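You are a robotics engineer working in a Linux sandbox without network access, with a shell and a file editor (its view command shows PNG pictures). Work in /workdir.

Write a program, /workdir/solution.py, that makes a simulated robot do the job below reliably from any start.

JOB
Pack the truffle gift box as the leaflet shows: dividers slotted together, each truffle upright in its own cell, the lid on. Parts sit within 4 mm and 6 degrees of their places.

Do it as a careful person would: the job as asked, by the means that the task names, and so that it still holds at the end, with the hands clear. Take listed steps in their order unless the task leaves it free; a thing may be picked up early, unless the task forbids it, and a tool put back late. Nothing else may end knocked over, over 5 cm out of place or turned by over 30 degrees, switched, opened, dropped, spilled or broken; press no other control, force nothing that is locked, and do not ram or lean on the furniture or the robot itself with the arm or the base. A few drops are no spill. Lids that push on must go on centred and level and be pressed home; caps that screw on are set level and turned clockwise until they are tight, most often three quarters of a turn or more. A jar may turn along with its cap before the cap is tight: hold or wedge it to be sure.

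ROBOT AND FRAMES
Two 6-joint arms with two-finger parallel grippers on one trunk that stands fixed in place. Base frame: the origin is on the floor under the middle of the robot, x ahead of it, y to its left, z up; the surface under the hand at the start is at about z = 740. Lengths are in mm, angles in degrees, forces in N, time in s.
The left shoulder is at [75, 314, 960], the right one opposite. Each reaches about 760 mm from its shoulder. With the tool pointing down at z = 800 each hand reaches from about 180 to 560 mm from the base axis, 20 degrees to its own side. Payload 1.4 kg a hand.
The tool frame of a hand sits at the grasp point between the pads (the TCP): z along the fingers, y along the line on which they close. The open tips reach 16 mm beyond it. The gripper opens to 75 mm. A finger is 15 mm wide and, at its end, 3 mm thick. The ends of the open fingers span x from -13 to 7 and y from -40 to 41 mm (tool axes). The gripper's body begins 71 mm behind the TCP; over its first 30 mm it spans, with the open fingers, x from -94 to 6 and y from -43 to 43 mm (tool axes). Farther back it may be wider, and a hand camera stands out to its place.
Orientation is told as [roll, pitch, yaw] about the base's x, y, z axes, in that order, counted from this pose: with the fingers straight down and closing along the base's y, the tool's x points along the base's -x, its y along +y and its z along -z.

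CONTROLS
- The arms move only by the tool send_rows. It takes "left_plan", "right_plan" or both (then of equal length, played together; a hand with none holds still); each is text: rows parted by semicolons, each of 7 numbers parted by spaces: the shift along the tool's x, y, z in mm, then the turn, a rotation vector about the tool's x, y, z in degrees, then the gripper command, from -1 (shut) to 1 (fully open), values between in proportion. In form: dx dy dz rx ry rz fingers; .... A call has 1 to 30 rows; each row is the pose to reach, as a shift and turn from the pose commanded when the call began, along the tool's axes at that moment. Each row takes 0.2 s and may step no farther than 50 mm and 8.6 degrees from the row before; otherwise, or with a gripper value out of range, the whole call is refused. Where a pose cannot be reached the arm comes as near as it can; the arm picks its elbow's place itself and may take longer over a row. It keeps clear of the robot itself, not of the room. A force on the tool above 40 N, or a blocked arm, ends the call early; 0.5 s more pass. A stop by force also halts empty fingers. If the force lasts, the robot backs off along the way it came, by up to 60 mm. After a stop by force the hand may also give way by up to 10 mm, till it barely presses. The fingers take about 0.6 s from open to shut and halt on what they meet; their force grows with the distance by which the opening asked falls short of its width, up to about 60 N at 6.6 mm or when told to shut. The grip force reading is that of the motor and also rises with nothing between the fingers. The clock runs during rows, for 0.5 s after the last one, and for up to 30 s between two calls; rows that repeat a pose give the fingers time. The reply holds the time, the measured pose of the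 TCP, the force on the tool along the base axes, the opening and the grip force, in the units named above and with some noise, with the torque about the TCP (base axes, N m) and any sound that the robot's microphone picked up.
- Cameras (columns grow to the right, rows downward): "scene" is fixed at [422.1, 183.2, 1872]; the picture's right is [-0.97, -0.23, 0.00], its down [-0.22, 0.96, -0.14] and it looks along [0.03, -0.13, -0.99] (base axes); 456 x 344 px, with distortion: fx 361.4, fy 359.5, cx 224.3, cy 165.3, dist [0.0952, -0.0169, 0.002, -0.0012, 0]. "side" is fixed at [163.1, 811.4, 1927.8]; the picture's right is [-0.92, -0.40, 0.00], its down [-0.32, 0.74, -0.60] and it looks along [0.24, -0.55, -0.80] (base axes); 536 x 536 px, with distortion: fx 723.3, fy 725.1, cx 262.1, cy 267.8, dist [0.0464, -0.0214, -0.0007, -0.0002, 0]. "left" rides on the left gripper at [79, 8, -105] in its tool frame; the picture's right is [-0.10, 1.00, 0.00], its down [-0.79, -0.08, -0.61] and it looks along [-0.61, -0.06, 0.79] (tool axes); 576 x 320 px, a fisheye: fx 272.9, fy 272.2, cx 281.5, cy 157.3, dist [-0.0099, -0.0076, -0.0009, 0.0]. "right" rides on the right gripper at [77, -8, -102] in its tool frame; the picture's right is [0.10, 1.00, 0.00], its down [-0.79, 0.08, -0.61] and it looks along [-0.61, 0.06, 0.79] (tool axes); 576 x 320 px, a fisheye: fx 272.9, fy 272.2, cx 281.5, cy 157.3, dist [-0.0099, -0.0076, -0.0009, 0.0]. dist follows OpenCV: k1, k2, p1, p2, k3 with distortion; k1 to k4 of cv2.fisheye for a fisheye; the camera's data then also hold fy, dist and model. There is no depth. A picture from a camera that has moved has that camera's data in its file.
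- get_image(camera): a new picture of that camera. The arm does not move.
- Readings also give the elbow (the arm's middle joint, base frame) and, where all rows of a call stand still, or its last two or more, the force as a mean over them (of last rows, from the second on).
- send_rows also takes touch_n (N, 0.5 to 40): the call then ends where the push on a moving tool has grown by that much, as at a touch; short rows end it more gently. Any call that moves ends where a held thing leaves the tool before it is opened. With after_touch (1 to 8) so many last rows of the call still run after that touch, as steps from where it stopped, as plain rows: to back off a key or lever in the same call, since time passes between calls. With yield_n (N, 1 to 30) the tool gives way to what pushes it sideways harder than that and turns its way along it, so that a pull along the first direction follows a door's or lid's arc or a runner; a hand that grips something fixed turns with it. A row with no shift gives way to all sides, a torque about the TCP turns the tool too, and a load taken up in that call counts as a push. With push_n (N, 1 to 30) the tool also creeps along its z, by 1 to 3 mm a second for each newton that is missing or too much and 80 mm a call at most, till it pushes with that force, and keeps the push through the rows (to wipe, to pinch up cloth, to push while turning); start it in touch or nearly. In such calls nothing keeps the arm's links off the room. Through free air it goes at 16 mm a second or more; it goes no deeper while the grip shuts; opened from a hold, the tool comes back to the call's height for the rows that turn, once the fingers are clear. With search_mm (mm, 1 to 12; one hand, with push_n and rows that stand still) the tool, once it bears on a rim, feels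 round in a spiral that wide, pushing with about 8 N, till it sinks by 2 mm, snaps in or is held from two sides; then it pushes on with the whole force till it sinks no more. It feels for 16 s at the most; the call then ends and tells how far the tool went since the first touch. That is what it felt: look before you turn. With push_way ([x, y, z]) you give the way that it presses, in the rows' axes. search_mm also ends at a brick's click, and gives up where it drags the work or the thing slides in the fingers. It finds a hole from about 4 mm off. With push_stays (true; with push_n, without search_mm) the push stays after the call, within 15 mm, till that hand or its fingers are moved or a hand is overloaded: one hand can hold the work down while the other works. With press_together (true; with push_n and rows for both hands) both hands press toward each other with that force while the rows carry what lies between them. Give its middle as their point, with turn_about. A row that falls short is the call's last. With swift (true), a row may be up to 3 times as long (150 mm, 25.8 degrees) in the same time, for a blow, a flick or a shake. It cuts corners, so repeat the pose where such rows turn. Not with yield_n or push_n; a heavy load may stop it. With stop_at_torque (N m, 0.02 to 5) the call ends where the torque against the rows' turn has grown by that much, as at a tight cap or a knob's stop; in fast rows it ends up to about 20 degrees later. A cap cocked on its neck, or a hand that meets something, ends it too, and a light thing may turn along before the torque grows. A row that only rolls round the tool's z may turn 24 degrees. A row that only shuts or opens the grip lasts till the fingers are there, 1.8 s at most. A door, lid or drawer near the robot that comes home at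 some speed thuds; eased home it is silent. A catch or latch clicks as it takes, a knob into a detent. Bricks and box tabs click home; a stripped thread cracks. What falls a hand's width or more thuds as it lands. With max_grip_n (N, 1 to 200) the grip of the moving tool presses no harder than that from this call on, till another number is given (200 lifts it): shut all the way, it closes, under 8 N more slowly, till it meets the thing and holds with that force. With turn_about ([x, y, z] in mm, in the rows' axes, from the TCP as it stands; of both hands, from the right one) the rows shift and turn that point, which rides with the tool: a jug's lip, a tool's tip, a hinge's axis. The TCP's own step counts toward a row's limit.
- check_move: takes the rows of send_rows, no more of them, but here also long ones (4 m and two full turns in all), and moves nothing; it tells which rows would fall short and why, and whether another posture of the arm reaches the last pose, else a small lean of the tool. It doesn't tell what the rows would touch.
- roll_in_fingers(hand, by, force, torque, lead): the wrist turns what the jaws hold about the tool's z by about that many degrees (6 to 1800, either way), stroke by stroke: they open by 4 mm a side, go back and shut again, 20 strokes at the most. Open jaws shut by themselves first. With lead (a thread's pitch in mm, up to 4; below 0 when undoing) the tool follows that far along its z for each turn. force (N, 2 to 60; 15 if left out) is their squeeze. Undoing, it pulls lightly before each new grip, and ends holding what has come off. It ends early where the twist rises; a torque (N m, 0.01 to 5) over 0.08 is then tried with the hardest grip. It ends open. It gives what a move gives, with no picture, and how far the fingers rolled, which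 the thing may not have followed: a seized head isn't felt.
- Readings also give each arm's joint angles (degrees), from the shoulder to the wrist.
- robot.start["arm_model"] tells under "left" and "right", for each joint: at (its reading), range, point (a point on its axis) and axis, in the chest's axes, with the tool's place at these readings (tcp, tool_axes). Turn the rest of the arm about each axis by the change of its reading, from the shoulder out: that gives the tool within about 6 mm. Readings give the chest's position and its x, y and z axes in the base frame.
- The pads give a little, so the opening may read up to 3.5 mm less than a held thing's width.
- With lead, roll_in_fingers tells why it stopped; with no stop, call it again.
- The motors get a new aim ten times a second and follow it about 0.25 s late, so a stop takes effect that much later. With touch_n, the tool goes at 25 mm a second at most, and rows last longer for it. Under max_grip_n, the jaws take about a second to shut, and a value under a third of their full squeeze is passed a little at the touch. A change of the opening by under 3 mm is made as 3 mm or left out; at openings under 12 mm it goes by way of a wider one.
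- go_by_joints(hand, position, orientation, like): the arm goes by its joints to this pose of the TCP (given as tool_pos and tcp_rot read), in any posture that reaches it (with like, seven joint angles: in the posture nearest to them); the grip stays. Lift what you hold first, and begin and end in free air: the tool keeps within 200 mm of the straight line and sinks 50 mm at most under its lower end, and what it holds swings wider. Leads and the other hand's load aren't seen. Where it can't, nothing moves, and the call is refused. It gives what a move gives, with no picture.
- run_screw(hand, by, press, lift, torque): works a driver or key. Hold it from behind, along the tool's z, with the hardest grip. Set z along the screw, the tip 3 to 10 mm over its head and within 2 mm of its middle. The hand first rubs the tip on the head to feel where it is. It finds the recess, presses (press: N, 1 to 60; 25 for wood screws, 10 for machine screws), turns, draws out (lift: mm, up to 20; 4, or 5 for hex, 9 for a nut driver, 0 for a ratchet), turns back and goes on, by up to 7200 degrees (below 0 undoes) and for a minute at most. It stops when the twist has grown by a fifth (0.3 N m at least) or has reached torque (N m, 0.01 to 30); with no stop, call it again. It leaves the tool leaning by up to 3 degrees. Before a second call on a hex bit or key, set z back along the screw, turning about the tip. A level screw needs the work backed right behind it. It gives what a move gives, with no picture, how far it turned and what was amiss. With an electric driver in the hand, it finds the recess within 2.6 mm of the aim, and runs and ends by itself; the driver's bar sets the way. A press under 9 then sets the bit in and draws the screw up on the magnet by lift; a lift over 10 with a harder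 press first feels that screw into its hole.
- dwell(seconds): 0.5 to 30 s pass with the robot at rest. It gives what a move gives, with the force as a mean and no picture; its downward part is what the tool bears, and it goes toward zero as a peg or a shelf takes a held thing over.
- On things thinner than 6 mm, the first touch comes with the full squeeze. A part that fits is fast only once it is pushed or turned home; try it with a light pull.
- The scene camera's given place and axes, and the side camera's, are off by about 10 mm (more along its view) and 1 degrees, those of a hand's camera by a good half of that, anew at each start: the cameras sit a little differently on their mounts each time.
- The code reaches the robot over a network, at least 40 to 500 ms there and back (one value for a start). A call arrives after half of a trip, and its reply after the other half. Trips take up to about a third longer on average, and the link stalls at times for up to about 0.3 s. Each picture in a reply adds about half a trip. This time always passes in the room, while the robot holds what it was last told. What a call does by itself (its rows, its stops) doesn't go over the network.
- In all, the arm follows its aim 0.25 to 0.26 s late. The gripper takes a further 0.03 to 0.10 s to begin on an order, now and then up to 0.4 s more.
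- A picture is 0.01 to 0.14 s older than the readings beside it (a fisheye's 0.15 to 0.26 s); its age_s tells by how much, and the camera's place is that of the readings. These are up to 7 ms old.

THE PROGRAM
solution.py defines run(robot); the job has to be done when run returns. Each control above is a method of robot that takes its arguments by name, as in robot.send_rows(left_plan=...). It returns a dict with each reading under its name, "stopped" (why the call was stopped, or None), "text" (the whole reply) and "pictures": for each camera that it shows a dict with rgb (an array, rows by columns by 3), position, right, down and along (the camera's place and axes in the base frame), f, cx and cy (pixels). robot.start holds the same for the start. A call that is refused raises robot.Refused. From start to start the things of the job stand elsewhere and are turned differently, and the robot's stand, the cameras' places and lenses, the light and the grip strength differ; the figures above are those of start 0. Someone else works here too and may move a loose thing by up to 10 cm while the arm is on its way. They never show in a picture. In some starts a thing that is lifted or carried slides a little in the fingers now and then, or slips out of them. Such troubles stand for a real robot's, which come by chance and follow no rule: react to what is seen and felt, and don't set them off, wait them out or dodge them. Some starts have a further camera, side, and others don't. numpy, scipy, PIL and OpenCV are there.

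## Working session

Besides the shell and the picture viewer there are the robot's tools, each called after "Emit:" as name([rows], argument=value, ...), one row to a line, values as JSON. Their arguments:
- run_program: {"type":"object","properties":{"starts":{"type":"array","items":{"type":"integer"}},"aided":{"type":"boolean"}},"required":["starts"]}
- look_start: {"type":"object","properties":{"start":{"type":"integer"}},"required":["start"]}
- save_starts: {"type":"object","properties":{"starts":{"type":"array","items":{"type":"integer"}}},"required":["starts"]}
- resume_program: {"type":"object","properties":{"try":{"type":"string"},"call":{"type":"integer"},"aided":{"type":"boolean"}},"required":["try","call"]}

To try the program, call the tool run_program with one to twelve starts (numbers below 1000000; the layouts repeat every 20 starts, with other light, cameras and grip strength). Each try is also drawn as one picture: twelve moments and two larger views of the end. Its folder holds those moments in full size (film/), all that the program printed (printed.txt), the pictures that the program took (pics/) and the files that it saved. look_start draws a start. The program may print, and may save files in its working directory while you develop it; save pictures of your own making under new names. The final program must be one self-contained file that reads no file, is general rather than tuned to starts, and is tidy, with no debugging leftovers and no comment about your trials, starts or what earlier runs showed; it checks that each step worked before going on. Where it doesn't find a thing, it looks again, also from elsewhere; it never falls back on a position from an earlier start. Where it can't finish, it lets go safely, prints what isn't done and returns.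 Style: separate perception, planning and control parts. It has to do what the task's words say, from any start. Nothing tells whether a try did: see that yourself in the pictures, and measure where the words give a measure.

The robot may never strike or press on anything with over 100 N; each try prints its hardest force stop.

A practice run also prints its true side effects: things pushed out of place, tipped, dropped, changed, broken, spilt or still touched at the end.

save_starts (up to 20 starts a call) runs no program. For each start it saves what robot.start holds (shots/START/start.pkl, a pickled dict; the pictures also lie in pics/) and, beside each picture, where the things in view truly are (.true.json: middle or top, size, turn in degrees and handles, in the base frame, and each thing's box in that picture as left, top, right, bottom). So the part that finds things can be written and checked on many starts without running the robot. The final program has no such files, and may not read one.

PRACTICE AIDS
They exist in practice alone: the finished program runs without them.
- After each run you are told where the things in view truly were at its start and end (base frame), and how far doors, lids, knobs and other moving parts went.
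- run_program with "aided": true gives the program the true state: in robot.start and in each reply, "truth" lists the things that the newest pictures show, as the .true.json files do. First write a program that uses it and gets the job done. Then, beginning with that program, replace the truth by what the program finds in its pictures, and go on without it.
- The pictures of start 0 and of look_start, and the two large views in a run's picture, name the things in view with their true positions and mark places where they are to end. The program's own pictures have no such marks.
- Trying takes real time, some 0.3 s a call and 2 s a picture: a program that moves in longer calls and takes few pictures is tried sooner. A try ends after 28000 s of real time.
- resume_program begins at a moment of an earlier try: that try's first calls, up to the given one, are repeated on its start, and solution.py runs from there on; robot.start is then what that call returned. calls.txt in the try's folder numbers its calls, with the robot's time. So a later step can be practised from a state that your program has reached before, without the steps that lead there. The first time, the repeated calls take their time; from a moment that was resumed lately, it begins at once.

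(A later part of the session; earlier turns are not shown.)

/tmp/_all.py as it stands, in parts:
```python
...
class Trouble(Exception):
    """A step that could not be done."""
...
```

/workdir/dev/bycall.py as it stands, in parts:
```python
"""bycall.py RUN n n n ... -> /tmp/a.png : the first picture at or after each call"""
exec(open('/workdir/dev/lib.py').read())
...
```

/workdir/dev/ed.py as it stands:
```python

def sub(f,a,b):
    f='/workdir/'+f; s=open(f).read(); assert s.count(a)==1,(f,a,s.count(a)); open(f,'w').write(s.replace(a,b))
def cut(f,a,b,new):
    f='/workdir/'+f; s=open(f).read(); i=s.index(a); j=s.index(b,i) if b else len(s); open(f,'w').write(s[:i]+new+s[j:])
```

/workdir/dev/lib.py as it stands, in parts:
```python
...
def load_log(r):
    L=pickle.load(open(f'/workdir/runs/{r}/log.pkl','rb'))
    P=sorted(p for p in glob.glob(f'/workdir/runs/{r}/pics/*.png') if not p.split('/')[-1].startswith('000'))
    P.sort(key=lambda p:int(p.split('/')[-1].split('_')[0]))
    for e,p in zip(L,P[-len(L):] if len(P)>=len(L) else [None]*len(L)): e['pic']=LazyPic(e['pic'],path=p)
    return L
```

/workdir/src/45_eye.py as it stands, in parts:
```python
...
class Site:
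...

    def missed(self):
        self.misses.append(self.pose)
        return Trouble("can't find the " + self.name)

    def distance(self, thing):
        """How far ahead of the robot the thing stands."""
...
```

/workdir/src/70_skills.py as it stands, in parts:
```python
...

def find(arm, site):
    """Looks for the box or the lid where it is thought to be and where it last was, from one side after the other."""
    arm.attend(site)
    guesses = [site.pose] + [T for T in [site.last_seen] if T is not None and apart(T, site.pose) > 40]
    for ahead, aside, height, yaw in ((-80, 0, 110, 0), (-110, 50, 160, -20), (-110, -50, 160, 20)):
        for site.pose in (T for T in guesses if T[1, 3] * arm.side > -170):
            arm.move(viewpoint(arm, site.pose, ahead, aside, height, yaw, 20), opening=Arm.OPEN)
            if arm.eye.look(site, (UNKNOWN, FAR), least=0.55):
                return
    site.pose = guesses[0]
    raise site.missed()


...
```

```bash
cd /workdir && cat > /tmp/e.py <<'EOF'
exec(open('/workdir/dev/ed.py').read())
sub('src/45_eye.py', '''
    def missed(self):
        self.misses.append(self.pose)
        return Trouble("can't find the " + self.name)
''', '')
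sub('src/70_skills.py', '''def find(arm, site):
''', '''def missed(site):
    """Notes that the site isn't where it was thought to be, and returns that as a trouble."""
    site.misses.append(site.pose)
    return Trouble("can't find the " + site.name)


def find(arm, site):
''')
sub('src/70_skills.py', "    site.pose = guesses[0]\n    raise site.missed()", "    site.pose = guesses[0]\n    raise missed(site)")
sub('src/70_skills.py', "        raise site.missed()", "        raise missed(site)")
EOF
python /tmp/e.py; cat runs/101_start9041/printed.txt | head -30; cat runs/101_start9043/printed.txt | head;  cat runs/101_start9046/printed.txt | head; head -5 runs/101_start9041/calls.txt; wc -l runs/101_start904[136]/calls.txt; cat src/55_plan.py
```

```text
Trouble (place a long divider): the box has moved
Trouble (place a carob truffle): can't stand a carob up
Trouble (place a carob truffle): can't stand a carob up
Trouble (put the lid on): the lid doesn't go on
Trouble (push the left tray back): the left tray doesn't slide back
Trouble (push the left tray back): the left tray doesn't slide back
1 1.2 s go_by_joints
2 2.6 s send_rows
3 4.6 s send_rows
4 4.9 s get_image
5 6.9 s send_rows
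 1074 runs/101_start9041/calls.txt
  739 runs/101_start9043/calls.txt
  866 runs/101_start9046/calls.txt
 2679 total


# ======================================================================
# Planning
# ======================================================================

WORK_PLACE = (400.0, 10.0)
TOLERANCE = 2.6                               # a truffle that is seen farther off is centred anew
JOLTED = 3.8                                  # the same under the lid, which has to come off for it
CLEAR = BOX_SIZE[2] + 36                      # a carried card's foot above the table
HOVER = RIB_TOP + 2.5                         # the same, just before it meets a slot
IN_CELL = 2 * TRUFFLE_RADIUS + 1.5            # an opening that frees a truffle and still fits a cell
AROUND = 45.0                                 # an opening that goes round a free-standing truffle
PINCH = 28.0                                  # an opening at which the pads hold a truffle with about 3 N
STEP = 3.0                                    # the least step that the jaws make
HOLD, SLACK = 1.8, 0.6                        # grip forces: enough for a truffle, and as good as none
GENTLE = 1.5                                  # the grip's limit where the jaws feel their way to a truffle
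ASTRIDE = CARD_HEIGHT + 12                    # an opening that goes round a lying card
PITCHES = (20, 0, 38, -22)                    # the last two have the camera or the gripper's body just over the box
RELEASE = (1.2, 0.0, 5.5)                     # where a truffle is let go: high, so that the open fingers don't wedge
LID_LEAD = (-0.6, 0.8, 0.0)                   # the lid is aimed inward, since friction takes a sinking hand outward
IN_PLANE = np.array([1, 0, 1, 0, 1, 0])       # how a card can move between the pads
WINDOW = (RIB_TOP + BOX_SIZE[2]) / 2          # between the dividers' tops and the box's rim

# Places from which to look at the box: ahead, aside, height, yaw.
INTO_CELLS = [(-20, 45, 100, -30), (-20, -45, 100, 30)]
ROUND_BOX = [(-110, -60, 150, 35), (-170, 40, 130, -15), (40, 0, 130, 0)] + INTO_CELLS
# The same for a dropped card.
ROUND_CARD = [(0, 40, 98, -35), (-40, 0, 98, 0), (0, -40, 98, 35)]
# The same for a tray. Each survey shifts them otherwise, so that the fingers hide other parts of it.
ROUND_TRAY = np.array([(-90, 50, 130, -45), (-125, 0, 130, 0), (-90, -50, 130, 45)])
SURVEY_SHIFTS = [(0, 0, 0, 0), (40, 25, 0, 0), (40, -25, 0, 0), (0, 35, 25, -10), (0, -35, 25, 10), (65, 0, 15, 0)]

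# The leaflet: the parts in their order, as (kind, place in the box's frame).
PATTERN = {"carob": [(1.5, 1), (-1.5, 1), (1.5, -1), (-1.5, -1)],
           "coconut": [(1.5, 0), (-1.5, 0), (0.5, 1), (-0.5, -1)],
           "raspberry": [(0.5, 0), (-0.5, 0), (-0.5, 1), (0.5, -1)]}
DIVIDERS = ([("long divider", flat_pose(0, v * CELL, BOX_WALL, 0)) for v in (0.5, -0.5)]
            + [("short divider", flat_pose(u * CELL, 0, BOX_WALL, 90)) for u in (0, 1, -1)])
TRUFFLES = [(kind, flat_pose(u * CELL, v * CELL, BOX_WALL, 90 if v else 0)) for kind in PATTERN for u, v in PATTERN[kind]]


def parking_pose(side):
    return tool_pose((280, 310 * side, TABLE_Z + 130))


def at_work_place(box, within, turned):
    return np.hypot(*(box.pose[:2, 3] - WORK_PLACE)) < within and abs(wrap(heading(box.pose) - 90, 180)) < turned


def bearing(arm, T):
    x, y = T[:2, 3] - arm.chain.root[:2]
    return np.degrees(np.arctan2(y, x))


def facing(T, direction):
    """The pose of a thing that is alike end for end, with its x axis as near to the direction as can be."""
    return T @ turn(z=180) if abs(wrap(heading(T) - direction)) > 90 else T


def facing_on(site, place, direction):
    return inverse(site.pose) @ facing(site.pose @ place, direction)


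def tips_at(point, yaw=0.0, pitch=0.0, roll=0.0):
    """The tool pose that has its fingertips at the point."""
    return tool_pose(point, yaw, pitch, roll) @ shift(z=-FINGERTIP)


def least_lean(arm, make, most=45):
    """Of the poses make(angle), that with the least angle which the arm reaches."""
    return next((make(angle) for angle in range(0, most, 2) if arm.reaches(make(angle))), make(most))


def way_out(arm, T):
    """The pose above this one from which the hand can travel: straight up, or as much inward as the arm's reach needs."""
    above = at_height(T, max(T[2, 3], TABLE_Z + 110))
    inward = unit((arm.chain.root - above[:3, 3]) * (1, 1, 0))
    poses = (pose(way * inward) @ above for way in range(0, 100, 5))
    return next((nearer for nearer in poses if arm.reaches(nearer, 8)), above)


def viewpoint(arm, T, ahead, aside, height, yaw=0.0, pitch=10.0):
    """A tool pose near this place, told as the arm faces it."""
    frame = flat_pose(*T[:2, 3], TABLE_Z, bearing(arm, T))
    return least_lean(arm, lambda more: frame @ tool_pose((ahead, aside, height), yaw, pitch + more))


def watching_pose(arm, box):
    """Beside the box, clear of the other hand."""
    x, y = box.pose[:2, 3]
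    return tool_pose((x - 10, y + 185 * arm.side, TABLE_Z + 125), -25 * arm.side, 16)


def lidding_pose(box):
    """Over the box, turned as the hand that brings the lid."""
    return facing(box.pose, 90) @ turn(z=-90) @ tool_pose((-30, 0, 105), pitch=15)


def wall_grip(arm, end, depth):
    """The tool pose that pinches the box's wall at this end, in that end's frame."""
    wall = (BOX_SIZE[0] - BOX_WALL / 2, 0, BOX_SIZE[2] - depth)
    return inverse(end) @ least_lean(arm, lambda pitch: end @ tips_at(wall, -90 * arm.side, 18 + pitch))


def card_grip(card, along=0.0, depth=9.0, pitch=0.0, roll=0.0):
    """The tool pose whose fingers straddle a standing card's top."""
    return card @ shift(along, 0, CARD_HEIGHT - depth / 2) @ tips_at((0, 0, 0), 0, pitch, roll) @ shift(z=depth / 2)


def card_pinch(shape, roll=0.0):
    """How a card is held, in its own frame: a long one with an end in view, a short one so that the fingers fit a cell."""
    along, pitch = (-24, 0) if shape is LONG_DIVIDER else (-4, 12)
    return card_grip(np.eye(4), along, pitch=pitch, roll=roll)


def pinch_roll(arm, shape, T):
    """The fingers' roll against a leaning card. They lean half as much as it does, or less if that is out of reach."""
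    rolls = lean_of(T) * np.linspace(-0.5, -1, 6)
    return next((roll for roll in rolls if arm.reaches(shift(z=45) @ T @ card_pinch(shape, roll), 6)), rolls[0])


def card_rest(shape, place):
    """Where a card can be stood askew in the box, to make it level in the fingers."""
    if shape is LONG_DIVIDER:
        return place @ turn(z=24)
    way = 1 if place[:2, 3] @ place[:2, 1] < 1 else -1
    return flat_pose(0, 0, BOX_WALL + CARD_HEIGHT, heading(place) + 45 * way)


def centred(held, point):
    """A thing's pose in the tool frame once the fingers have shut on this point of it."""
    return shift(y=-apply(held, point)[1]) @ held


def at_height(T, z):
    return shift(z=z - T[2, 3]) @ T


def truffle_grip(cell):
    """How a truffle is held for this cell, in its own frame: the hand leans clear of the walls."""
    u, v = cell[:2, 3]
    corner = abs(u) > CELL and abs(v) > CELL / 2
    return tips_at(Truffle.CENTRE, pitch=20, roll=9 * np.sign(cell[:2, 3] @ cell[:2, 1]) * corner) @ shift(z=2.5)


def clearance(points, parts):
    """How far the points stay above the table and off these parts, (shape, pose) each."""
    gaps = [points[..., 2].min(-1) - TABLE_Z]
    for shape, T in parts:
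        local = apply(inverse(T), points)
        gaps += [np.maximum(low - local, local - high).max(-1).min(-1) for low, high in shape.blocks]
    return np.min(gaps, 0)


def obstacles(sites, goal):
    """The sites and all on them but the truffle at the goal, which two of them may list."""
    return [(shape, T) for shape, T in parts_of(sites)
            if not isinstance(shape, Truffle) or np.linalg.norm((T - goal)[:3, 3]) > TRUFFLE_RADIUS]


def facing_arm(arm, T):
    return flat_pose(*T[:3, 3], bearing(arm, T))


def off_body(arm, points):
    """How far the low ones of these points of a hand stay off the robot's body under the shoulder."""
    low = points[points[:, 2] < TABLE_Z + 110, :2]
    return np.linalg.norm(low - (75, 314 * arm.side), axis=1).min() - 110


def is_ready(arm, tray, truffle, box):
    """Whether a truffle stands upright on the tray, with room for the hand."""
    T = facing_arm(arm, tray.pose @ truffle.place)
    points = apply(T @ stray_grip(0, 20), hand_points(AROUND))
    room = min(clearance(points, obstacles([tray, box], T)) - 1, off_body(arm, points))
    note("room", float(room), float(off_body(arm, points)))
    return truffle.shape is TRUFFLE and truffle.place[2, 3] > 1 and room > 0


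def can_work(arm, T, points):
    """Whether the hand, which has these points, gets to this low pose and up from it with ease."""
    return arm.reaches(T) and arm.reaches(shift(z=65) @ T) and off_body(arm, apply(T, points)) > 14


def stray_grip(yaw, pitch, roll=0.0):
    return tips_at(Truffle.CENTRE, yaw, pitch, roll) @ shift(z=4)


def righting_grips(arm, T, axis, parts):
    """How to take a truffle that lies at T with its top along the axis, and how to hold it when it is set down.

    The hand stands it up by changing its own pitch; what tilt is left, the cup's flat foot takes out.
    """
    def tilt_left(grip, pitch):
        return np.degrees(np.arccos(np.clip(rotate(stray_grip(0, pitch) @ inverse(grip), axis)[2], -1, 1)))

    options, points = [], hand_points(AROUND - 3)
    for yaw, pitch, roll in product(range(0, 360, 15), PITCHES, (0, -12, 12)):
        grip, away = stray_grip(yaw, pitch, roll), abs(wrap(heading(T) + yaw - bearing(arm, T)))
        if away < 110 and can_work(arm, T @ grip, points):
            left, last = min((max(tilt_left(grip, last), 15) + abs(last - 20) / 20, last) for last in PITCHES)
            room = min(clearance(apply(T @ grip, points), parts), 6)
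            cost = left + away / 20 + abs(pitch - 20) / 20 + abs(roll) / 6 - 3 * room - 30 * min(room, 0)
            options.append((cost, yaw, pitch, roll, last))
    if not options:
        raise Trouble("can't reach a stray truffle")
    _, *angles, last = min(options)
    note("righting", min(options))
    return stray_grip(*angles), stray_grip(0, last)


def meeting_place(giver, box, lean=20.0, short=0.0):
    """Where a card is passed to the other hand: beyond the box, across the giver's arm, and leaning away from it."""
    spot = shift(y=-125 * giver.side) @ box.pose
    frame = flat_pose(*spot[:2, 3], TABLE_Z + 85, bearing(giver, spot)) @ shift(-short)
    return frame @ turn(z=90 * giver.side) @ turn(x=lean * giver.side)


def meeting_pose(giver, box, grip):
    """The tool pose that has the card there, as nearly upright as the wrist allows with this grip."""
    return least_lean(giver, lambda more: meeting_place(giver, box, 20 + more) @ grip, 26)


def edge_pinch(arm, site, card, box, parts, blocked):
    """How a lying card is taken by its edges, with room for both hands and off the blocked grips.

    Returns the grip, in the card's frame, and the opening. The hand stays level, so that both tips reach the ground.
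    """
    T, options = site.pose @ card.place, []
    other_hand = KDTree(apply(card_pinch(card.shape, -lean_of(meeting_place(arm, box)) / 2), hand_points(18)))
    roll = wrap(90 - lean_of(T), 180)
    tips = (0, 0, -3.5 - CARD_HEIGHT / 2 * abs(np.sin(np.radians(roll))))
    stations = np.linspace(-1, 1, 15) * (card.shape.half - 9)
    for along, yaw, pitch, narrower in product(stations, (0, 180), (0, 15), (0, 6)):
        grip = shift(along, 0, CARD_HEIGHT / 2) @ turn(x=roll - 90 * arm.side) @ tips_at(tips, yaw, pitch)
        points = apply(grip, hand_points(ASTRIDE - narrower))
        room = min(clearance(apply(shift(z=5) @ T, points), parts), other_hand.query(points)[0].min() - 6, 5)
        free = room > 0 and all(abs(grip[0, 3] - other[0, 3]) > 16 for other in blocked)
        if free and all(arm.reaches(tool, 6) for tool in (T @ grip, shift(z=60) @ T @ grip, meeting_pose(arm, box, grip))):
            options.append((room - abs(along) / 30 - pitch / 5 - narrower / 2, grip, ASTRIDE - narrower))
    if not options:
        raise Trouble("can't get at the lost " + card.kind)
    note("edges", sorted([(round(float(o[0]), 1), int(o[1][0, 3]), o[2]) for o in options])[::-1][:5])
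    return max(options, key=lambda option: option[0])[1:]


def free_spot(arm, tray, grip, parts):
    """A place on the tray where the hand can set a truffle down with this grip. One survey alone may miss a truffle."""
    spots = [facing_arm(arm, tray.pose @ pose(point)) for point in tray_grid(-30)[::8, ::8].reshape(-1, 3)]
    hand = hand_points(AROUND)
    points = np.vstack([apply(grip, hand), Truffle.CENTRE + 25 * ALL_ROUND[:200:5]])
    spots = [T for T in spots if can_work(arm, T @ grip, hand)]
    if not spots:
        raise Trouble("can't reach the " + tray.name)
    others = [(shape, T) for shape, T in parts if shape is not TRAY] + [(t.shape, tray.pose @ t.place) for t in tray.earlier]
    roomiest = max(spots, key=lambda T: min(clearance(apply(T, points), others), 14) - apart(T, tray.pose) / 100)
    return inverse(tray.pose) @ roomiest


def centring_pinch(arm, box, truffle, cell):
    """The tool pose, in the box's frame, and the opening at which the closing fingers push a truffle to its cell's middle.

    They close along the larger part of its offset, and stay as high on its top as that offset needs.
    """
    off = truffle.place[:2, 3] - cell[:2, 3]
    frame = facing_on(box, flat_pose(*cell[:3, 3], 90 if abs(off[0]) > abs(off[1]) else 0), -45 * arm.side)
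    along, across = off @ frame[:2, :2]
    outward = cell[:2, 3] @ frame[:2, 1]
    roll = 5 * np.sign(outward) * (abs(outward) > 0.75 * CELL)
    half = np.clip(IN_CELL / 2 - 1 - abs(across), 9, 11.3)
    middle, height = Truffle.CENTRE + (along / 2, 0, 0), np.sqrt(TRUFFLE_RADIUS ** 2 - half ** 2)
    tool = least_lean(arm, lambda pitch: box.pose @ frame @ tips_at(middle, 0, pitch, roll) @ shift(z=-height))
    return inverse(box.pose) @ tool, 2 * half - 1.5


def lid_seat(box):
    return facing_on(box, shift(z=BOX_SIZE[2] - LID_SKIRT), 90)


def knob_grip(arm, places):
    """How the lid is held so that the arm reaches these places with it, in its own frame."""
    lid, knob = max(places, key=lambda T: apart(T, pose(arm.chain.root))), (0, 0, (KNOB_FOOT + KNOB_TOP) / 2)
    return inverse(lid) @ least_lean(arm, lambda pitch: lid @ tips_at(knob, -90, pitch) @ shift(z=9))
```

```bash
cd /workdir && (time timeout 560 python dev/replay.py 101_start9041 900 > /tmp/r41.txt 2>&1); wc -l /tmp/r41.txt; grep -nE "TROUBLE|OUT OF|survey|room|righting|rescued|Error" /tmp/r41.txt | cut -c1-260 | tail -60
```

```text
52 /tmp/r41.txt
38:063_left survey [('car', 465, 271, 748), ('coc', 526, 328, 748), ('car', 466, 329, 748), ('car', 467, 387, 748), ('coc', 525, 270, 748), ('car', 468, 445, 748), ('coc', 527, 386, 748), ('ras', 586, 327, 748), ('ras', 585, 269, 748), ('ras'
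48:077_left TROUBLE place a long divider lost sight of the long divider
49:OUT OF STEP scene 079_left
real	0m17.415s
user	0m17.182s
sys	0m0.868s
```

```bash
cd /workdir && cat > dev/pics.py <<'EOF'
"""python dev/pics.py RUN_startN first last step [cols] [scale]"""
import sys, glob, os, cv2, numpy as np
r, a, b, s = sys.argv[1], *map(int, sys.argv[2:5]); cols = int(sys.argv[5]) if len(sys.argv) > 5 else 4; sc = float(sys.argv[6]) if len(sys.argv) > 6 else 0.75
P = sorted(glob.glob(f'/workdir/runs/{r}/pics/*.png'), key=lambda p: int(os.path.basename(p).split('_')[0]))
P = [p for p in P if a <= int(os.path.basename(p).split('_')[0]) <= b][::s]
ims = []
for p in P:
    im = cv2.imread(p); n = os.path.basename(p)[:-4]
    im = cv2.resize(im[::-1, ::-1] if 'left' in n or 'right' in n else im, (int(576 * sc), int(320 * sc)), interpolation=cv2.INTER_AREA)
    cv2.putText(im, n, (4, 14), 0, 0.5, (0, 255, 0), 1); ims.append(im)
while len(ims) % cols: ims.append(ims[0] * 0)
cv2.imwrite('/tmp/a.png', np.vstack([np.hstack(ims[i:i + cols]) for i in range(0, len(ims), cols)])); print(len(P))
EOF
python dev/pics.py 101_start9041 560 712 2 5 0.66
```

```text
23
```

View /tmp/a.png

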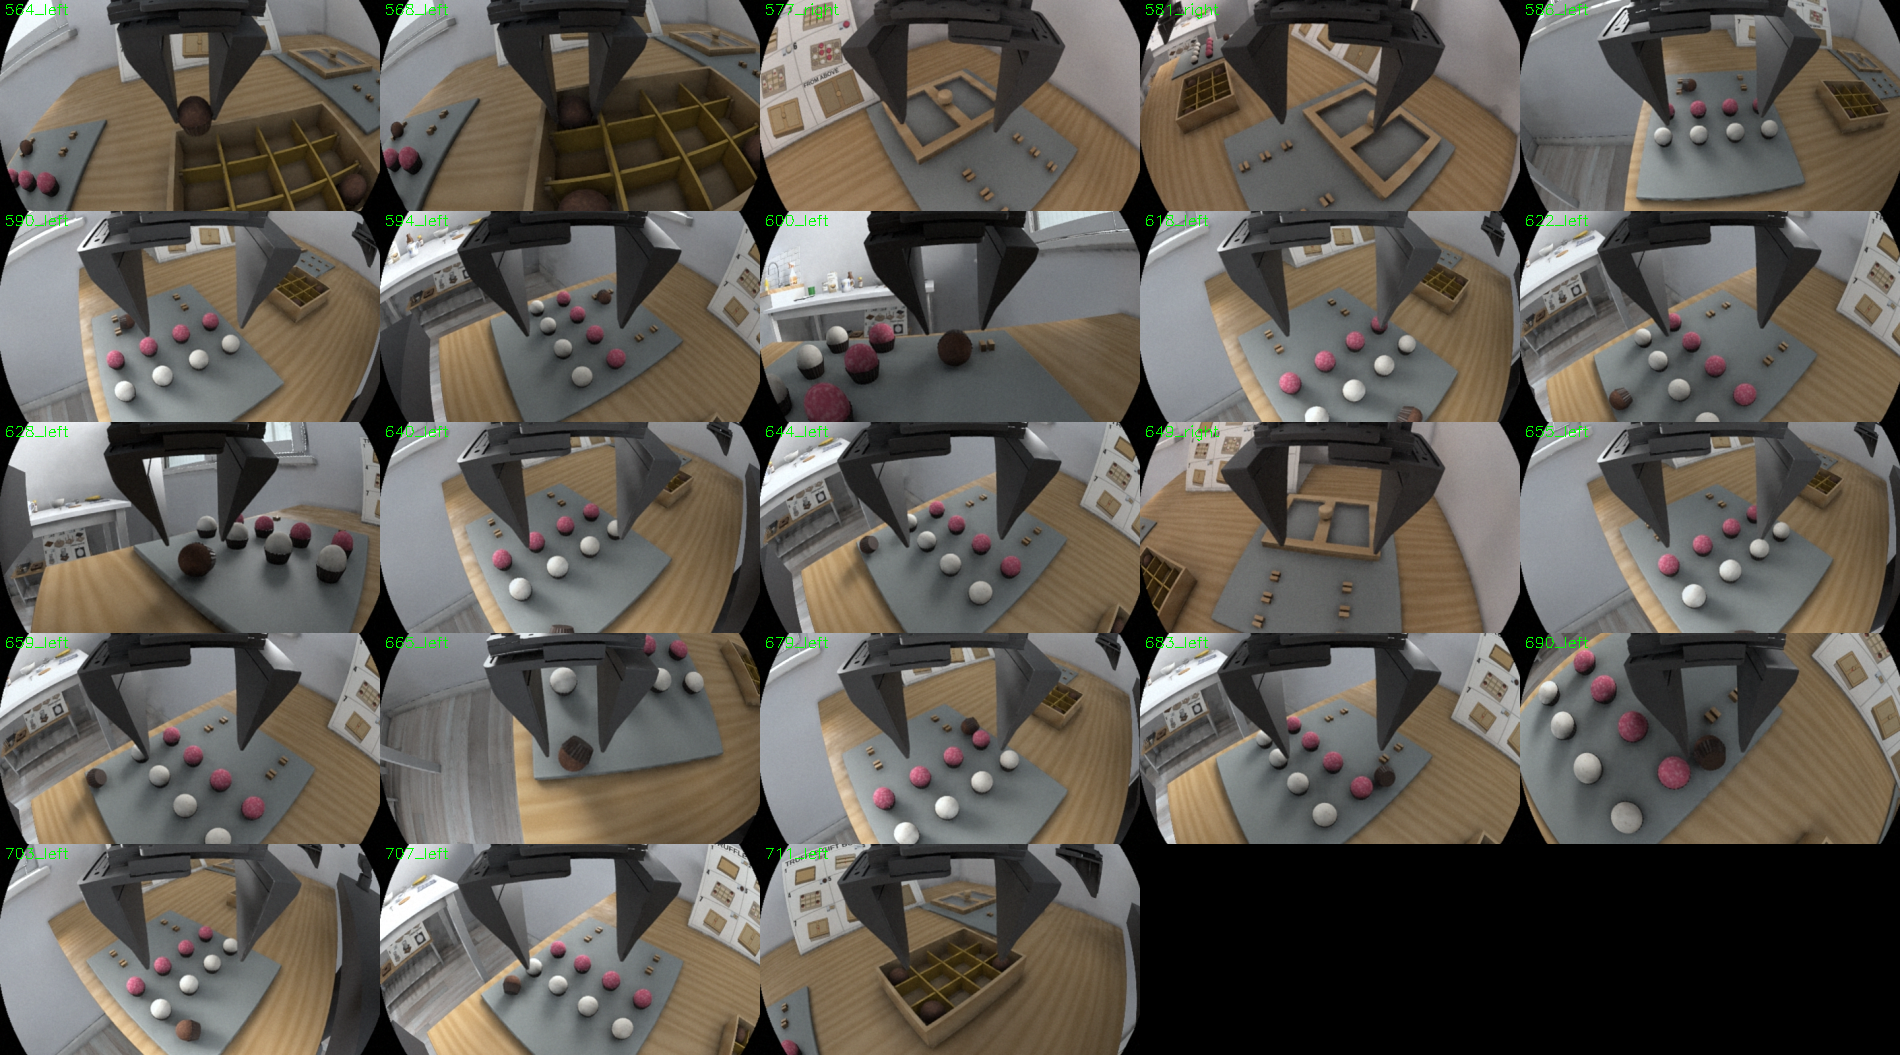

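```bash
cd /workdir && python dev/pics.py 101_start9041 55 112 1 6 0.55; cp /tmp/a.png /tmp/b.png; python dev/pics.py 101_start9041 709 900 1 7 0.48; sed -n 1,335p src/50_survey.py
```

```text
16
62


FLAVOURS = ("carob", "coconut", "raspberry")
GRID_STEP = 2.5
CLEARLY = 0.08   # by how much a lying truffle has to fit the views better than a standing one

# Colours against the trays' grey, as the logarithms of red over green, blue over green, and green.
MATERIALS = {"carob": (0.33, -0.18, -0.75), "coconut": (0.05, -0.04, 0.05), "raspberry": (0.62, 0.17, -0.55),
             "cup": (0.18, -0.13, -1.45), "pale wood": (0.2, -0.26, -0.35), "wood": (0.28, -0.45, -0.45),
             "gold": (0.28, -1.0, -0.55)}
CUP = list(MATERIALS).index("cup")


def directions(count):
    """Unit vectors, spread evenly all round."""
    z = 1 - (2 * np.arange(count) + 1) / count
    angles = np.arange(count) * np.pi * (3 - np.sqrt(5))
    return np.stack([np.sqrt(1 - z * z) * np.cos(angles), np.sqrt(1 - z * z) * np.sin(angles), z], 1)


ALL_ROUND = directions(400)


def level_grid(half_length, half_width, z):
    steps = [np.arange(-half, half, GRID_STEP) for half in (half_length, half_width)]
    return np.stack(np.meshgrid(*steps, [z]), -1)[:, :, 0]


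def within(points, size, margin=0.0):
    return np.all(np.abs(points[..., :2]) < size[:2] + margin, -1)


def tray_grid(margin):
    """Points on a tray and on the table round it, in the tray's frame."""
    grid = level_grid(*TRAY_SIZE[:2] + margin, 0.0)
    grid[within(grid, TRAY_SIZE), 2] = TRAY_SIZE[2]
    return grid


def clear_of(points, site, other, size, margin):
    """Of these points in the site's frame, those that lie outside the other site."""
    return points[~within(apply(inverse(other.pose) @ site.pose, points), size, margin)]


def tray_colour(views):
    """The tray's own colour: the commonest tint on it, which neither shadows, glare nor the things on it shift."""
    colours = np.vstack([colours[shown] for colours, shown in (view.sample(tray_grid(-5)[::6, ::6]) for view in views)])
    colours = colours[colours.max(1) < 245] + 1
    if len(colours) < 20:
        return views[0].grey
    tints = np.log(colours / colours[:, 1:2])
    alike = np.array([np.linalg.norm(tints - tint, axis=1) < 0.06 for tint in tints])
    plain = alike[alike.sum(1).argmax()]
    return np.exp(np.median(tints[plain], 0)) * np.median(colours[plain, 1])


def materials(view, points):
    """For each point, 1 for the material that its colour is nearest to; all 0 where it doesn't show."""
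    colours, shown = view.sample(points)
    red, green, blue = np.moveaxis(np.log(colours / view.grey + 0.03), -1, 0)
    away = np.stack([red - green, blue - green, green], -1)[..., None, :] - list(MATERIALS.values())
    return np.eye(len(MATERIALS))[np.linalg.norm(away * (1, 1, 0.12), axis=-1).argmin(-1)] * shown[..., None]


def colour_votes(site, views, truffle):
    """For each point all round a truffle's ball, how much the views vote for each material."""
    normals, votes = rotate(truffle.place, ALL_ROUND), 0.0
    points = apply(truffle.place, Truffle.CENTRE) + TRUFFLE_RADIUS * normals
    for view in views:
        eye = view.pose[:3, 3]
        facing = (unit(eye - points) * normals).sum(1)
        votes += (facing * (facing > 0.35) * ~site.hides(points, eye, truffle))[:, None] * materials(view, points)
    return votes


def colour_fit(votes, shape):
    """For each flavour, the share of the votes that agree with a truffle in this stance."""
    sweet = ALL_ROUND @ shape.axis > -0.15
    return (votes[sweet, :CUP].sum(0) + votes[~sweet, CUP].sum()) / max(votes.sum(), 1)


def flavour(site, views, truffle):
    """A truffle's kind by its colour; None if mostly something else shows there. Cups often look like carob."""
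    votes = colour_votes(site, views, truffle).sum(0)
    best = (votes[:len(FLAVOURS)] * (0.4, 1, 1)).argmax()
    note("flavour", FLAVOURS[best], float(votes[:CUP + 1].sum() / max(votes.sum(), 1)), votes)
    return FLAVOURS[best] if votes[:CUP + 1].sum() > 0.5 * votes.sum() and votes[best] > 8 else None


def as_toppled(site, views, truffle, support):
    """The upright truffle laid over, and how much of that outline shows, if that fits the views clearly better; else None.

    Where the cup's colour shows tells the most. The outline counts too, but little in a cell, which hides most of it.
    """
    weight = 0.1 if site.shape is BOX and any(in_cell(truffle, cell) for cell in CELLS) else 1.0
    votes = colour_votes(site, views, truffle)
    upright = colour_fit(votes, TRUFFLE).max() + weight * support
    options = []
    for shape in sorted(TOPPLED, key=lambda shape: -colour_fit(votes, shape).max())[:12]:
        if colour_fit(votes, shape).max() + weight > upright + CLEARLY:
            guess = Thing("truffle", shape, truffle.place)
            shown = site.fit(guess, views)
            agreement = colour_fit(colour_votes(site, views, guess), shape)
            guess.kind = FLAVOURS[agreement.argmax()]
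            options.append((agreement.max() + weight * shown - upright, guess, shown))
    gain, *best = max(options, key=lambda option: option[0], default=(0, None))
    note("stance", float(support), float(gain), weight)
    return best if gain > CLEARLY and votes.sum() > 25 else None


def add_truffle(site, views, place, spread, least, least_toppled):
    """Adds a truffle to the site's list if one shows near this place, with at least that share of its outline."""
    truffle = Thing("truffle", TRUFFLE, place)
    support = site.fit(truffle, views, (spread, spread, 1))
    truffle.kind = flavour(site, views, truffle)
    if not truffle.kind:
        return False
    toppled = as_toppled(site, views, truffle, support)
    if toppled:
        (truffle, support), least = toppled, least_toppled
    if support > least:
        site.things.append(truffle)
    return support > least


def truffle_scores(site, views, feet):
    """How much the views look as if a truffle were on each of these points, 0 to 1: by its ball, or by that and its cup."""
    total, count = 0.0, 0.0
    for view in views:
        eye, T = view.pose[:3, 3], inverse(view.pose)
        ball = [part[:, 3:-2] for part in Truffle.rims(feet + Truffle.CENTRE, eye, 18)]
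        points, tangents = map(np.hstack, zip(ball, Truffle.cups(feet, eye, 5)))
        at, normals = view.outline(apply(T, points), rotate(T, tangents))
        crowns = feet + Truffle.CENTRE + (0, 0, 8)
        telling = view.telling(at) * ~site.hides(crowns, eye)[:, None]
        sweet = ~materials(view, crowns)[:, CUP + 1:].any(1, keepdims=True)
        total += view.edge_response(at, normals, False, 2) * (telling > 0) * sweet
        count += telling
    least = min(1.6, 0.7 * len(views))
    return np.max([total[:, :n].mean(1) / np.maximum(count[:, :n].mean(1), least) for n in (ball[0].shape[1], None)], 0)


def find_truffles(site, views, feet, least):
    """Adds to the site's list the truffles that stand or lie on any of these points."""
    scores = np.concatenate([truffle_scores(site, views, part) for part in np.array_split(feet, 14)])
    for _ in range(30):
        best = scores.argmax()
        if scores[best] < 0.3:
            break
        note("peak", float(scores[best]), feet[best])
        found = add_truffle(site, views, pose(feet[best]), 2, least, 0.8)
        scores[np.linalg.norm(feet - feet[best], axis=1) < TRUFFLE_RADIUS * (1.7 if found else 0.7)] = 0


def survey_tray(tray, views, box, lid):
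    """Lists the dividers and the truffles on the tray and next to it.

    The tray's rim alone may leave a view some pixels off, so the things first found serve to align the views anew.
    """
    grey = tray_colour(views)
    for _ in range(2):
        for view in views:
            view.grey = grey
            if tray.truffles:
                tray.align(view)
        tray.things = []
        find_dividers(tray, views)
        feet = clear_of(clear_of(tray_grid(40).reshape(-1, 3), tray, box, BOX_SIZE, 5), tray, lid, LID_SIZE, 5)
        for card in tray.things:
            feet = feet[~within(apply(inverse(card.place), feet), np.array([card.shape.half + 5, TRUFFLE_RADIUS - 2]))]
        find_truffles(tray, views, feet, 0.6)
        if not tray.truffles:
            break


def survey_box(box, views, trays):
    """Lists anew the truffles in the box's cells, on top of them, and on the table round the box."""
    box.things = [thing for thing in box.things if thing not in box.truffles or any(in_cell(thing, cell) for cell in CELLS)]
    feet = level_grid(*BOX_SIZE[:2] + (170, 110), 0.0).reshape(-1, 3)
    for site, size, margin in [(box, BOX_SIZE, 10)] + [(tray, TRAY_SIZE, 0) for tray in trays]:
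        feet = clear_of(feet, box, site, size, margin)
    find_truffles(box, views, np.vstack([feet, level_grid(*BOX_SIZE[:2] - 15, RIB_TOP).reshape(-1, 3)]), 0.72)
    for cell in CELLS:
        check_cell(box, views, cell)


def in_cell(thing, cell):
    return thing.kind in FLAVOURS and np.linalg.norm(thing.place[:3, 3] - cell[:3, 3]) < 12


def check_cell(box, views, cell):
    """Lists anew what is in the cell. A truffle that still stands there keeps its kind."""
    known = next((thing for thing in box.things if in_cell(thing, cell)), None)
    box.things = [thing for thing in box.things if thing is not known]
    support = box.fit(known, views, (3, 3, 1)) if known and known.shape is TRUFFLE else 0
    if support > 0.3 and flavour(box, views, known) and not as_toppled(box, views, known, support):
        box.things.append(known)
    else:
        add_truffle(box, views, cell, 3, 0.3, 0.35)


def find_seated(box, views, kind, place):
    """Adds a divider to the box's list if it shows at its place there."""
    thing = Thing(kind, SEATED[kind], place)
    shows = box.fit(thing, views, (0.5, 1, 0.5)) > 0.5
    if shows:
        box.things.append(Thing(kind, thing.shape, place))
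    return shows


def gold_on_grey(view, points):
    """How much these points look like gold card on a tray, 0 to 1."""
    return np.clip((yellowness(view.sample(points)[0]) - yellowness(view.grey) - 0.06) / 0.12, 0, 1)


def gold_anywhere(view, points):
    return np.clip((view.golden.colours(view.pixels(apply(inverse(view.pose), points)))[..., 0] - DULL) / 70, 0, 1)


def gold_map(views, grid, heights, gold_at):
    """How gold it looks at these heights over each point of the grid."""
    columns = grid[:, :, None] + np.outer(heights, UP)
    shown = [view.sample(columns)[1] for view in views]
    gold = sum((gold_at(view, columns) * seen).mean(-1) for view, seen in zip(views, shown))
    return (gold / np.maximum(sum(seen.mean(-1) for seen in shown), 0.8)).astype(np.float32)


def gold_bars(gold, grid, least):
    """The straight gold lines in such a map, the clearest first, as (score, pose of the middle, length)."""
    yaws = np.arange(0, 180, 3.0)
    half = int(SHORT_DIVIDER.half / GRID_STEP)
    bar = np.zeros((2 * half + 1,) * 2, np.float32)
    bar[half] = 1 / len(bar)
    bars = [cv2.warpAffine(bar, cv2.getRotationMatrix2D((half, half), -yaw, 1), bar.shape) for yaw in yaws]
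    for _ in range(8):
        scores = np.array([cv2.filter2D(gold, -1, bar, borderType=cv2.BORDER_CONSTANT) for bar in bars])
        k, row, column = np.unravel_index(scores.argmax(), scores.shape)
        if scores[k, row, column] < least:
            break
        place = flat_pose(*grid[row, column], yaws[k])
        along, across = np.moveaxis(apply(inverse(place), grid)[..., :2], -1, 0)
        strip = (np.abs(across) < 4) & (np.abs(along) < 125) & (gold > 0.6 * scores[k, row, column])
        first, last = np.percentile(along[strip], (2, 98))
        gold[(np.abs(across) < 25) & (np.abs(along) < 125)] = 0
        note("bar", float(scores[k, row, column]), place[:3, 3], yaws[k], float(last - first))
        yield scores[k, row, column], place @ shift((first + last) / 2), last - first


def find_dividers(tray, views):
    """Adds to the tray's list the dividers that stand upright on it."""
    grid = tray_grid(0)
    for score, place, length in gold_bars(gold_map(views, grid, (3, 7, 11, 15, 19), gold_on_grey), grid, 0.33):
        kind = "long divider" if length > 127 else "short divider"
        thing = Thing(kind, UPRIGHT[kind], place)
        if length > 90 and score + tray.fit(thing, views, (5, 1.5, 1)) > 1:
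            tray.things.append(thing)


def parts_of(sites, frame=np.eye(4)):
    """These sites and all on them, as (shape, pose in the frame)."""
    return [(shape, inverse(frame) @ site.pose @ T)
            for site in sites for shape, T in [(site.shape, np.eye(4))] + site.parts()]


def without_cards(views, site, sites):
    """The views, which are posed on the site, with the dividers that these sites list left out."""
    cards = [(shape, T) for shape, T in parts_of(sites, site.pose) if isinstance(shape, (Divider, Seated))]
    for view, (shape, T) in product(views, cards):
        low, high = np.add(shape.blocks[0], [[-3], [3]])
        view.hide(apply(inverse(view.pose) @ T, np.array(list(product(*np.linspace(low, high, 4).T)))), 2)
    return views


def spot_card(site, views):
    """Roughly where the middle of a dropped card is, on or near the site; None if none shows."""
    half, heights = (TRAY_SIZE[:2] + (40, 170), (5, 12, 19)) if site.shape is TRAY else (BOX_SIZE[:2] + 90, (8, 20, 35, 50))
    grids = [level_grid(*half, z) for z in heights]
    bars = [next(gold_bars(gold_map(views, grid, (-2, 2), gold_anywhere), grid, 0.4), (0, None)) for grid in grids]
    return max(bars, key=lambda bar: bar[0])[1]


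def depth_in_ground(shape, middle, others):
    """How far a card with its middle in this pose reaches into the table or a tray."""
    rims = [(x, 0, z * CARD_HEIGHT) for x in np.linspace(-shape.half, shape.half, 9) for z in (-0.5, 0.5)]
    points = apply(middle, np.array(rims))
    ground = np.zeros(len(points))
    for T in (T for other, T in others if other is TRAY):
        ground[np.all(np.abs(apply(inverse(T), points)[:, :2]) < TRAY_SIZE[:2] - 5, 1)] = TRAY_SIZE[2]
    return max((ground - points[:, 2]).max(), 0)


def fit_dropped(views, shape, middle, others):
    """Fits a card that may stand, lean or lie about there; returns how much of it the views confirm, and its pose.

    Lean and height are hard to tell apart, so a pose that reaches into the ground counts for less.
    """
    def prepared(T, spread):
        foot = shift(z=-CARD_HEIGHT / 2)
        return Fit([(view.golden, visible_edges([(shape, T @ foot)], view.pose[:3, 3], others).moved(inverse(T)),
                     lambda x, back=inverse(view.pose): back @ T @ twist(x)) for view in views], spread, slack=1.75)

    def lifted(T):
        return shift(z=depth_in_ground(shape, T, others)) @ T

    results = []
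    for lean in range(-90, 90, 30):
        T = shift(z=1) @ lifted(middle @ turn(x=lean))
        T = T @ twist(prepared(T, (15, 6, 6, 12, 4, 4)).search(draws=3000, finalists=4).x)
        for _ in range(2):
            T = lifted(T)
            fit = prepared(T, (4, 2, 2, 6, 1.5, 1.5)).refine((4, 3, 2))
            T = T @ twist(fit.x)
        note("dropped", lean, float(fit.quality), float(fit.support), T[:3, 3], heading(T), float(lean_of(T)), fit=fit)
        score = fit.support - 0.04 * max(depth_in_ground(shape, T, others) - 1.5, 0)
        results.append((score, lifted(T) @ turn(x=180 * (T[2, 2] < 0)) @ shift(z=-CARD_HEIGHT / 2)))
    return max(results, key=lambda result: result[0])


def notch_contrast(views, shape, T):
    """How clearly a card's slots show where this pose has them."""
    points, total = shape.notches[:, None] + np.outer((-7, 7, *range(-3, 4)), (1, 0, 0)), 0.0
    for view in views:
        colours, shown = view.sample(apply(T, points))
        against_flanks = np.linalg.norm(colours[:, 2:, None] - colours[:, None, :2], axis=-1).min(-1)
        total += against_flanks.max(1) @ shown.all(1)
    note("notches", float(total))
    return total


def find_dropped(views, kind, middle, others):
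    """The card that is about there, or None. Of one that lies, its slots tell which edge is its top."""
    support, T = fit_dropped(views, Dropped(UPRIGHT[kind]), middle, others)
    if abs(lean_of(T)) > STEEPEST:
        T = max((T, T @ shift(z=CARD_HEIGHT) @ turn(x=180)), key=lambda T: notch_contrast(views, UPRIGHT[kind], T))
    return Thing(kind, UPRIGHT[kind], T) if support > 0.6 else None
```

View /tmp/b.png

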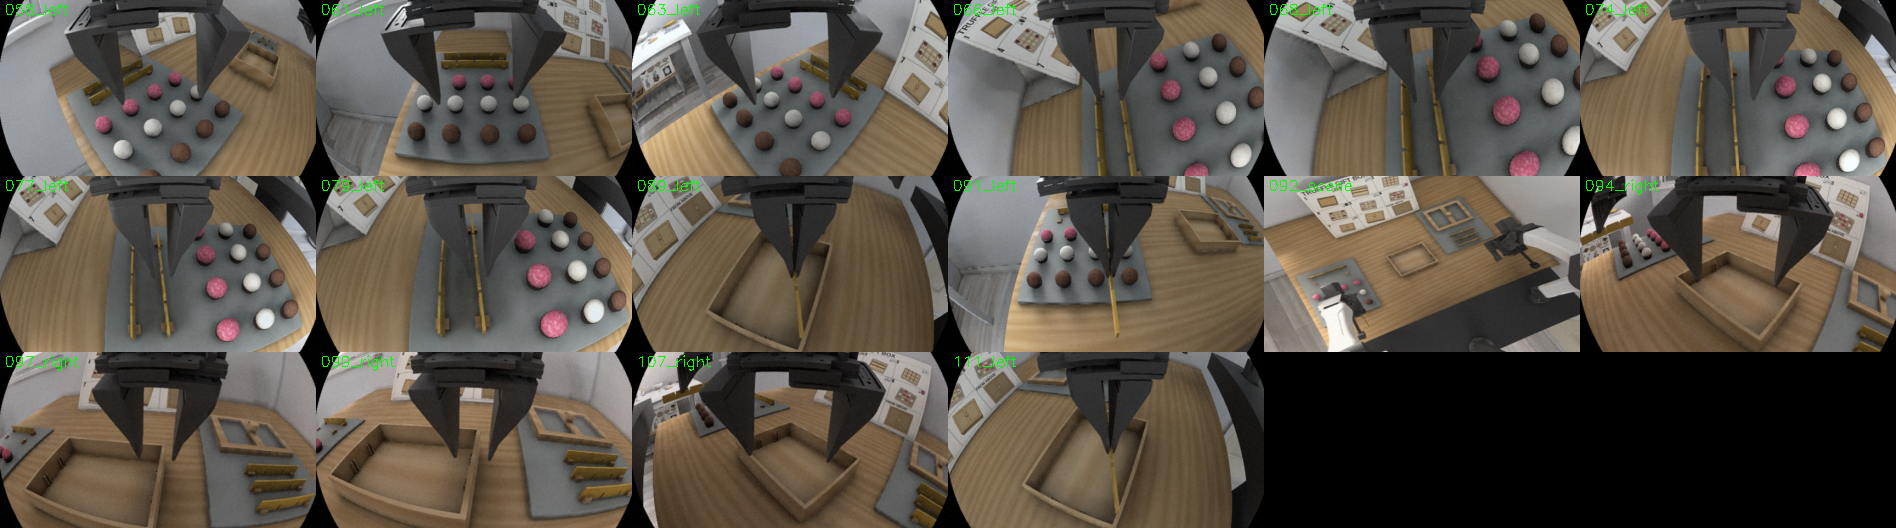

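```bash
cd /workdir && cp /tmp/a.png /tmp/c.png; python dev/pics.py 101_start9041 440 566 1 7 0.48
```

```text
30
```

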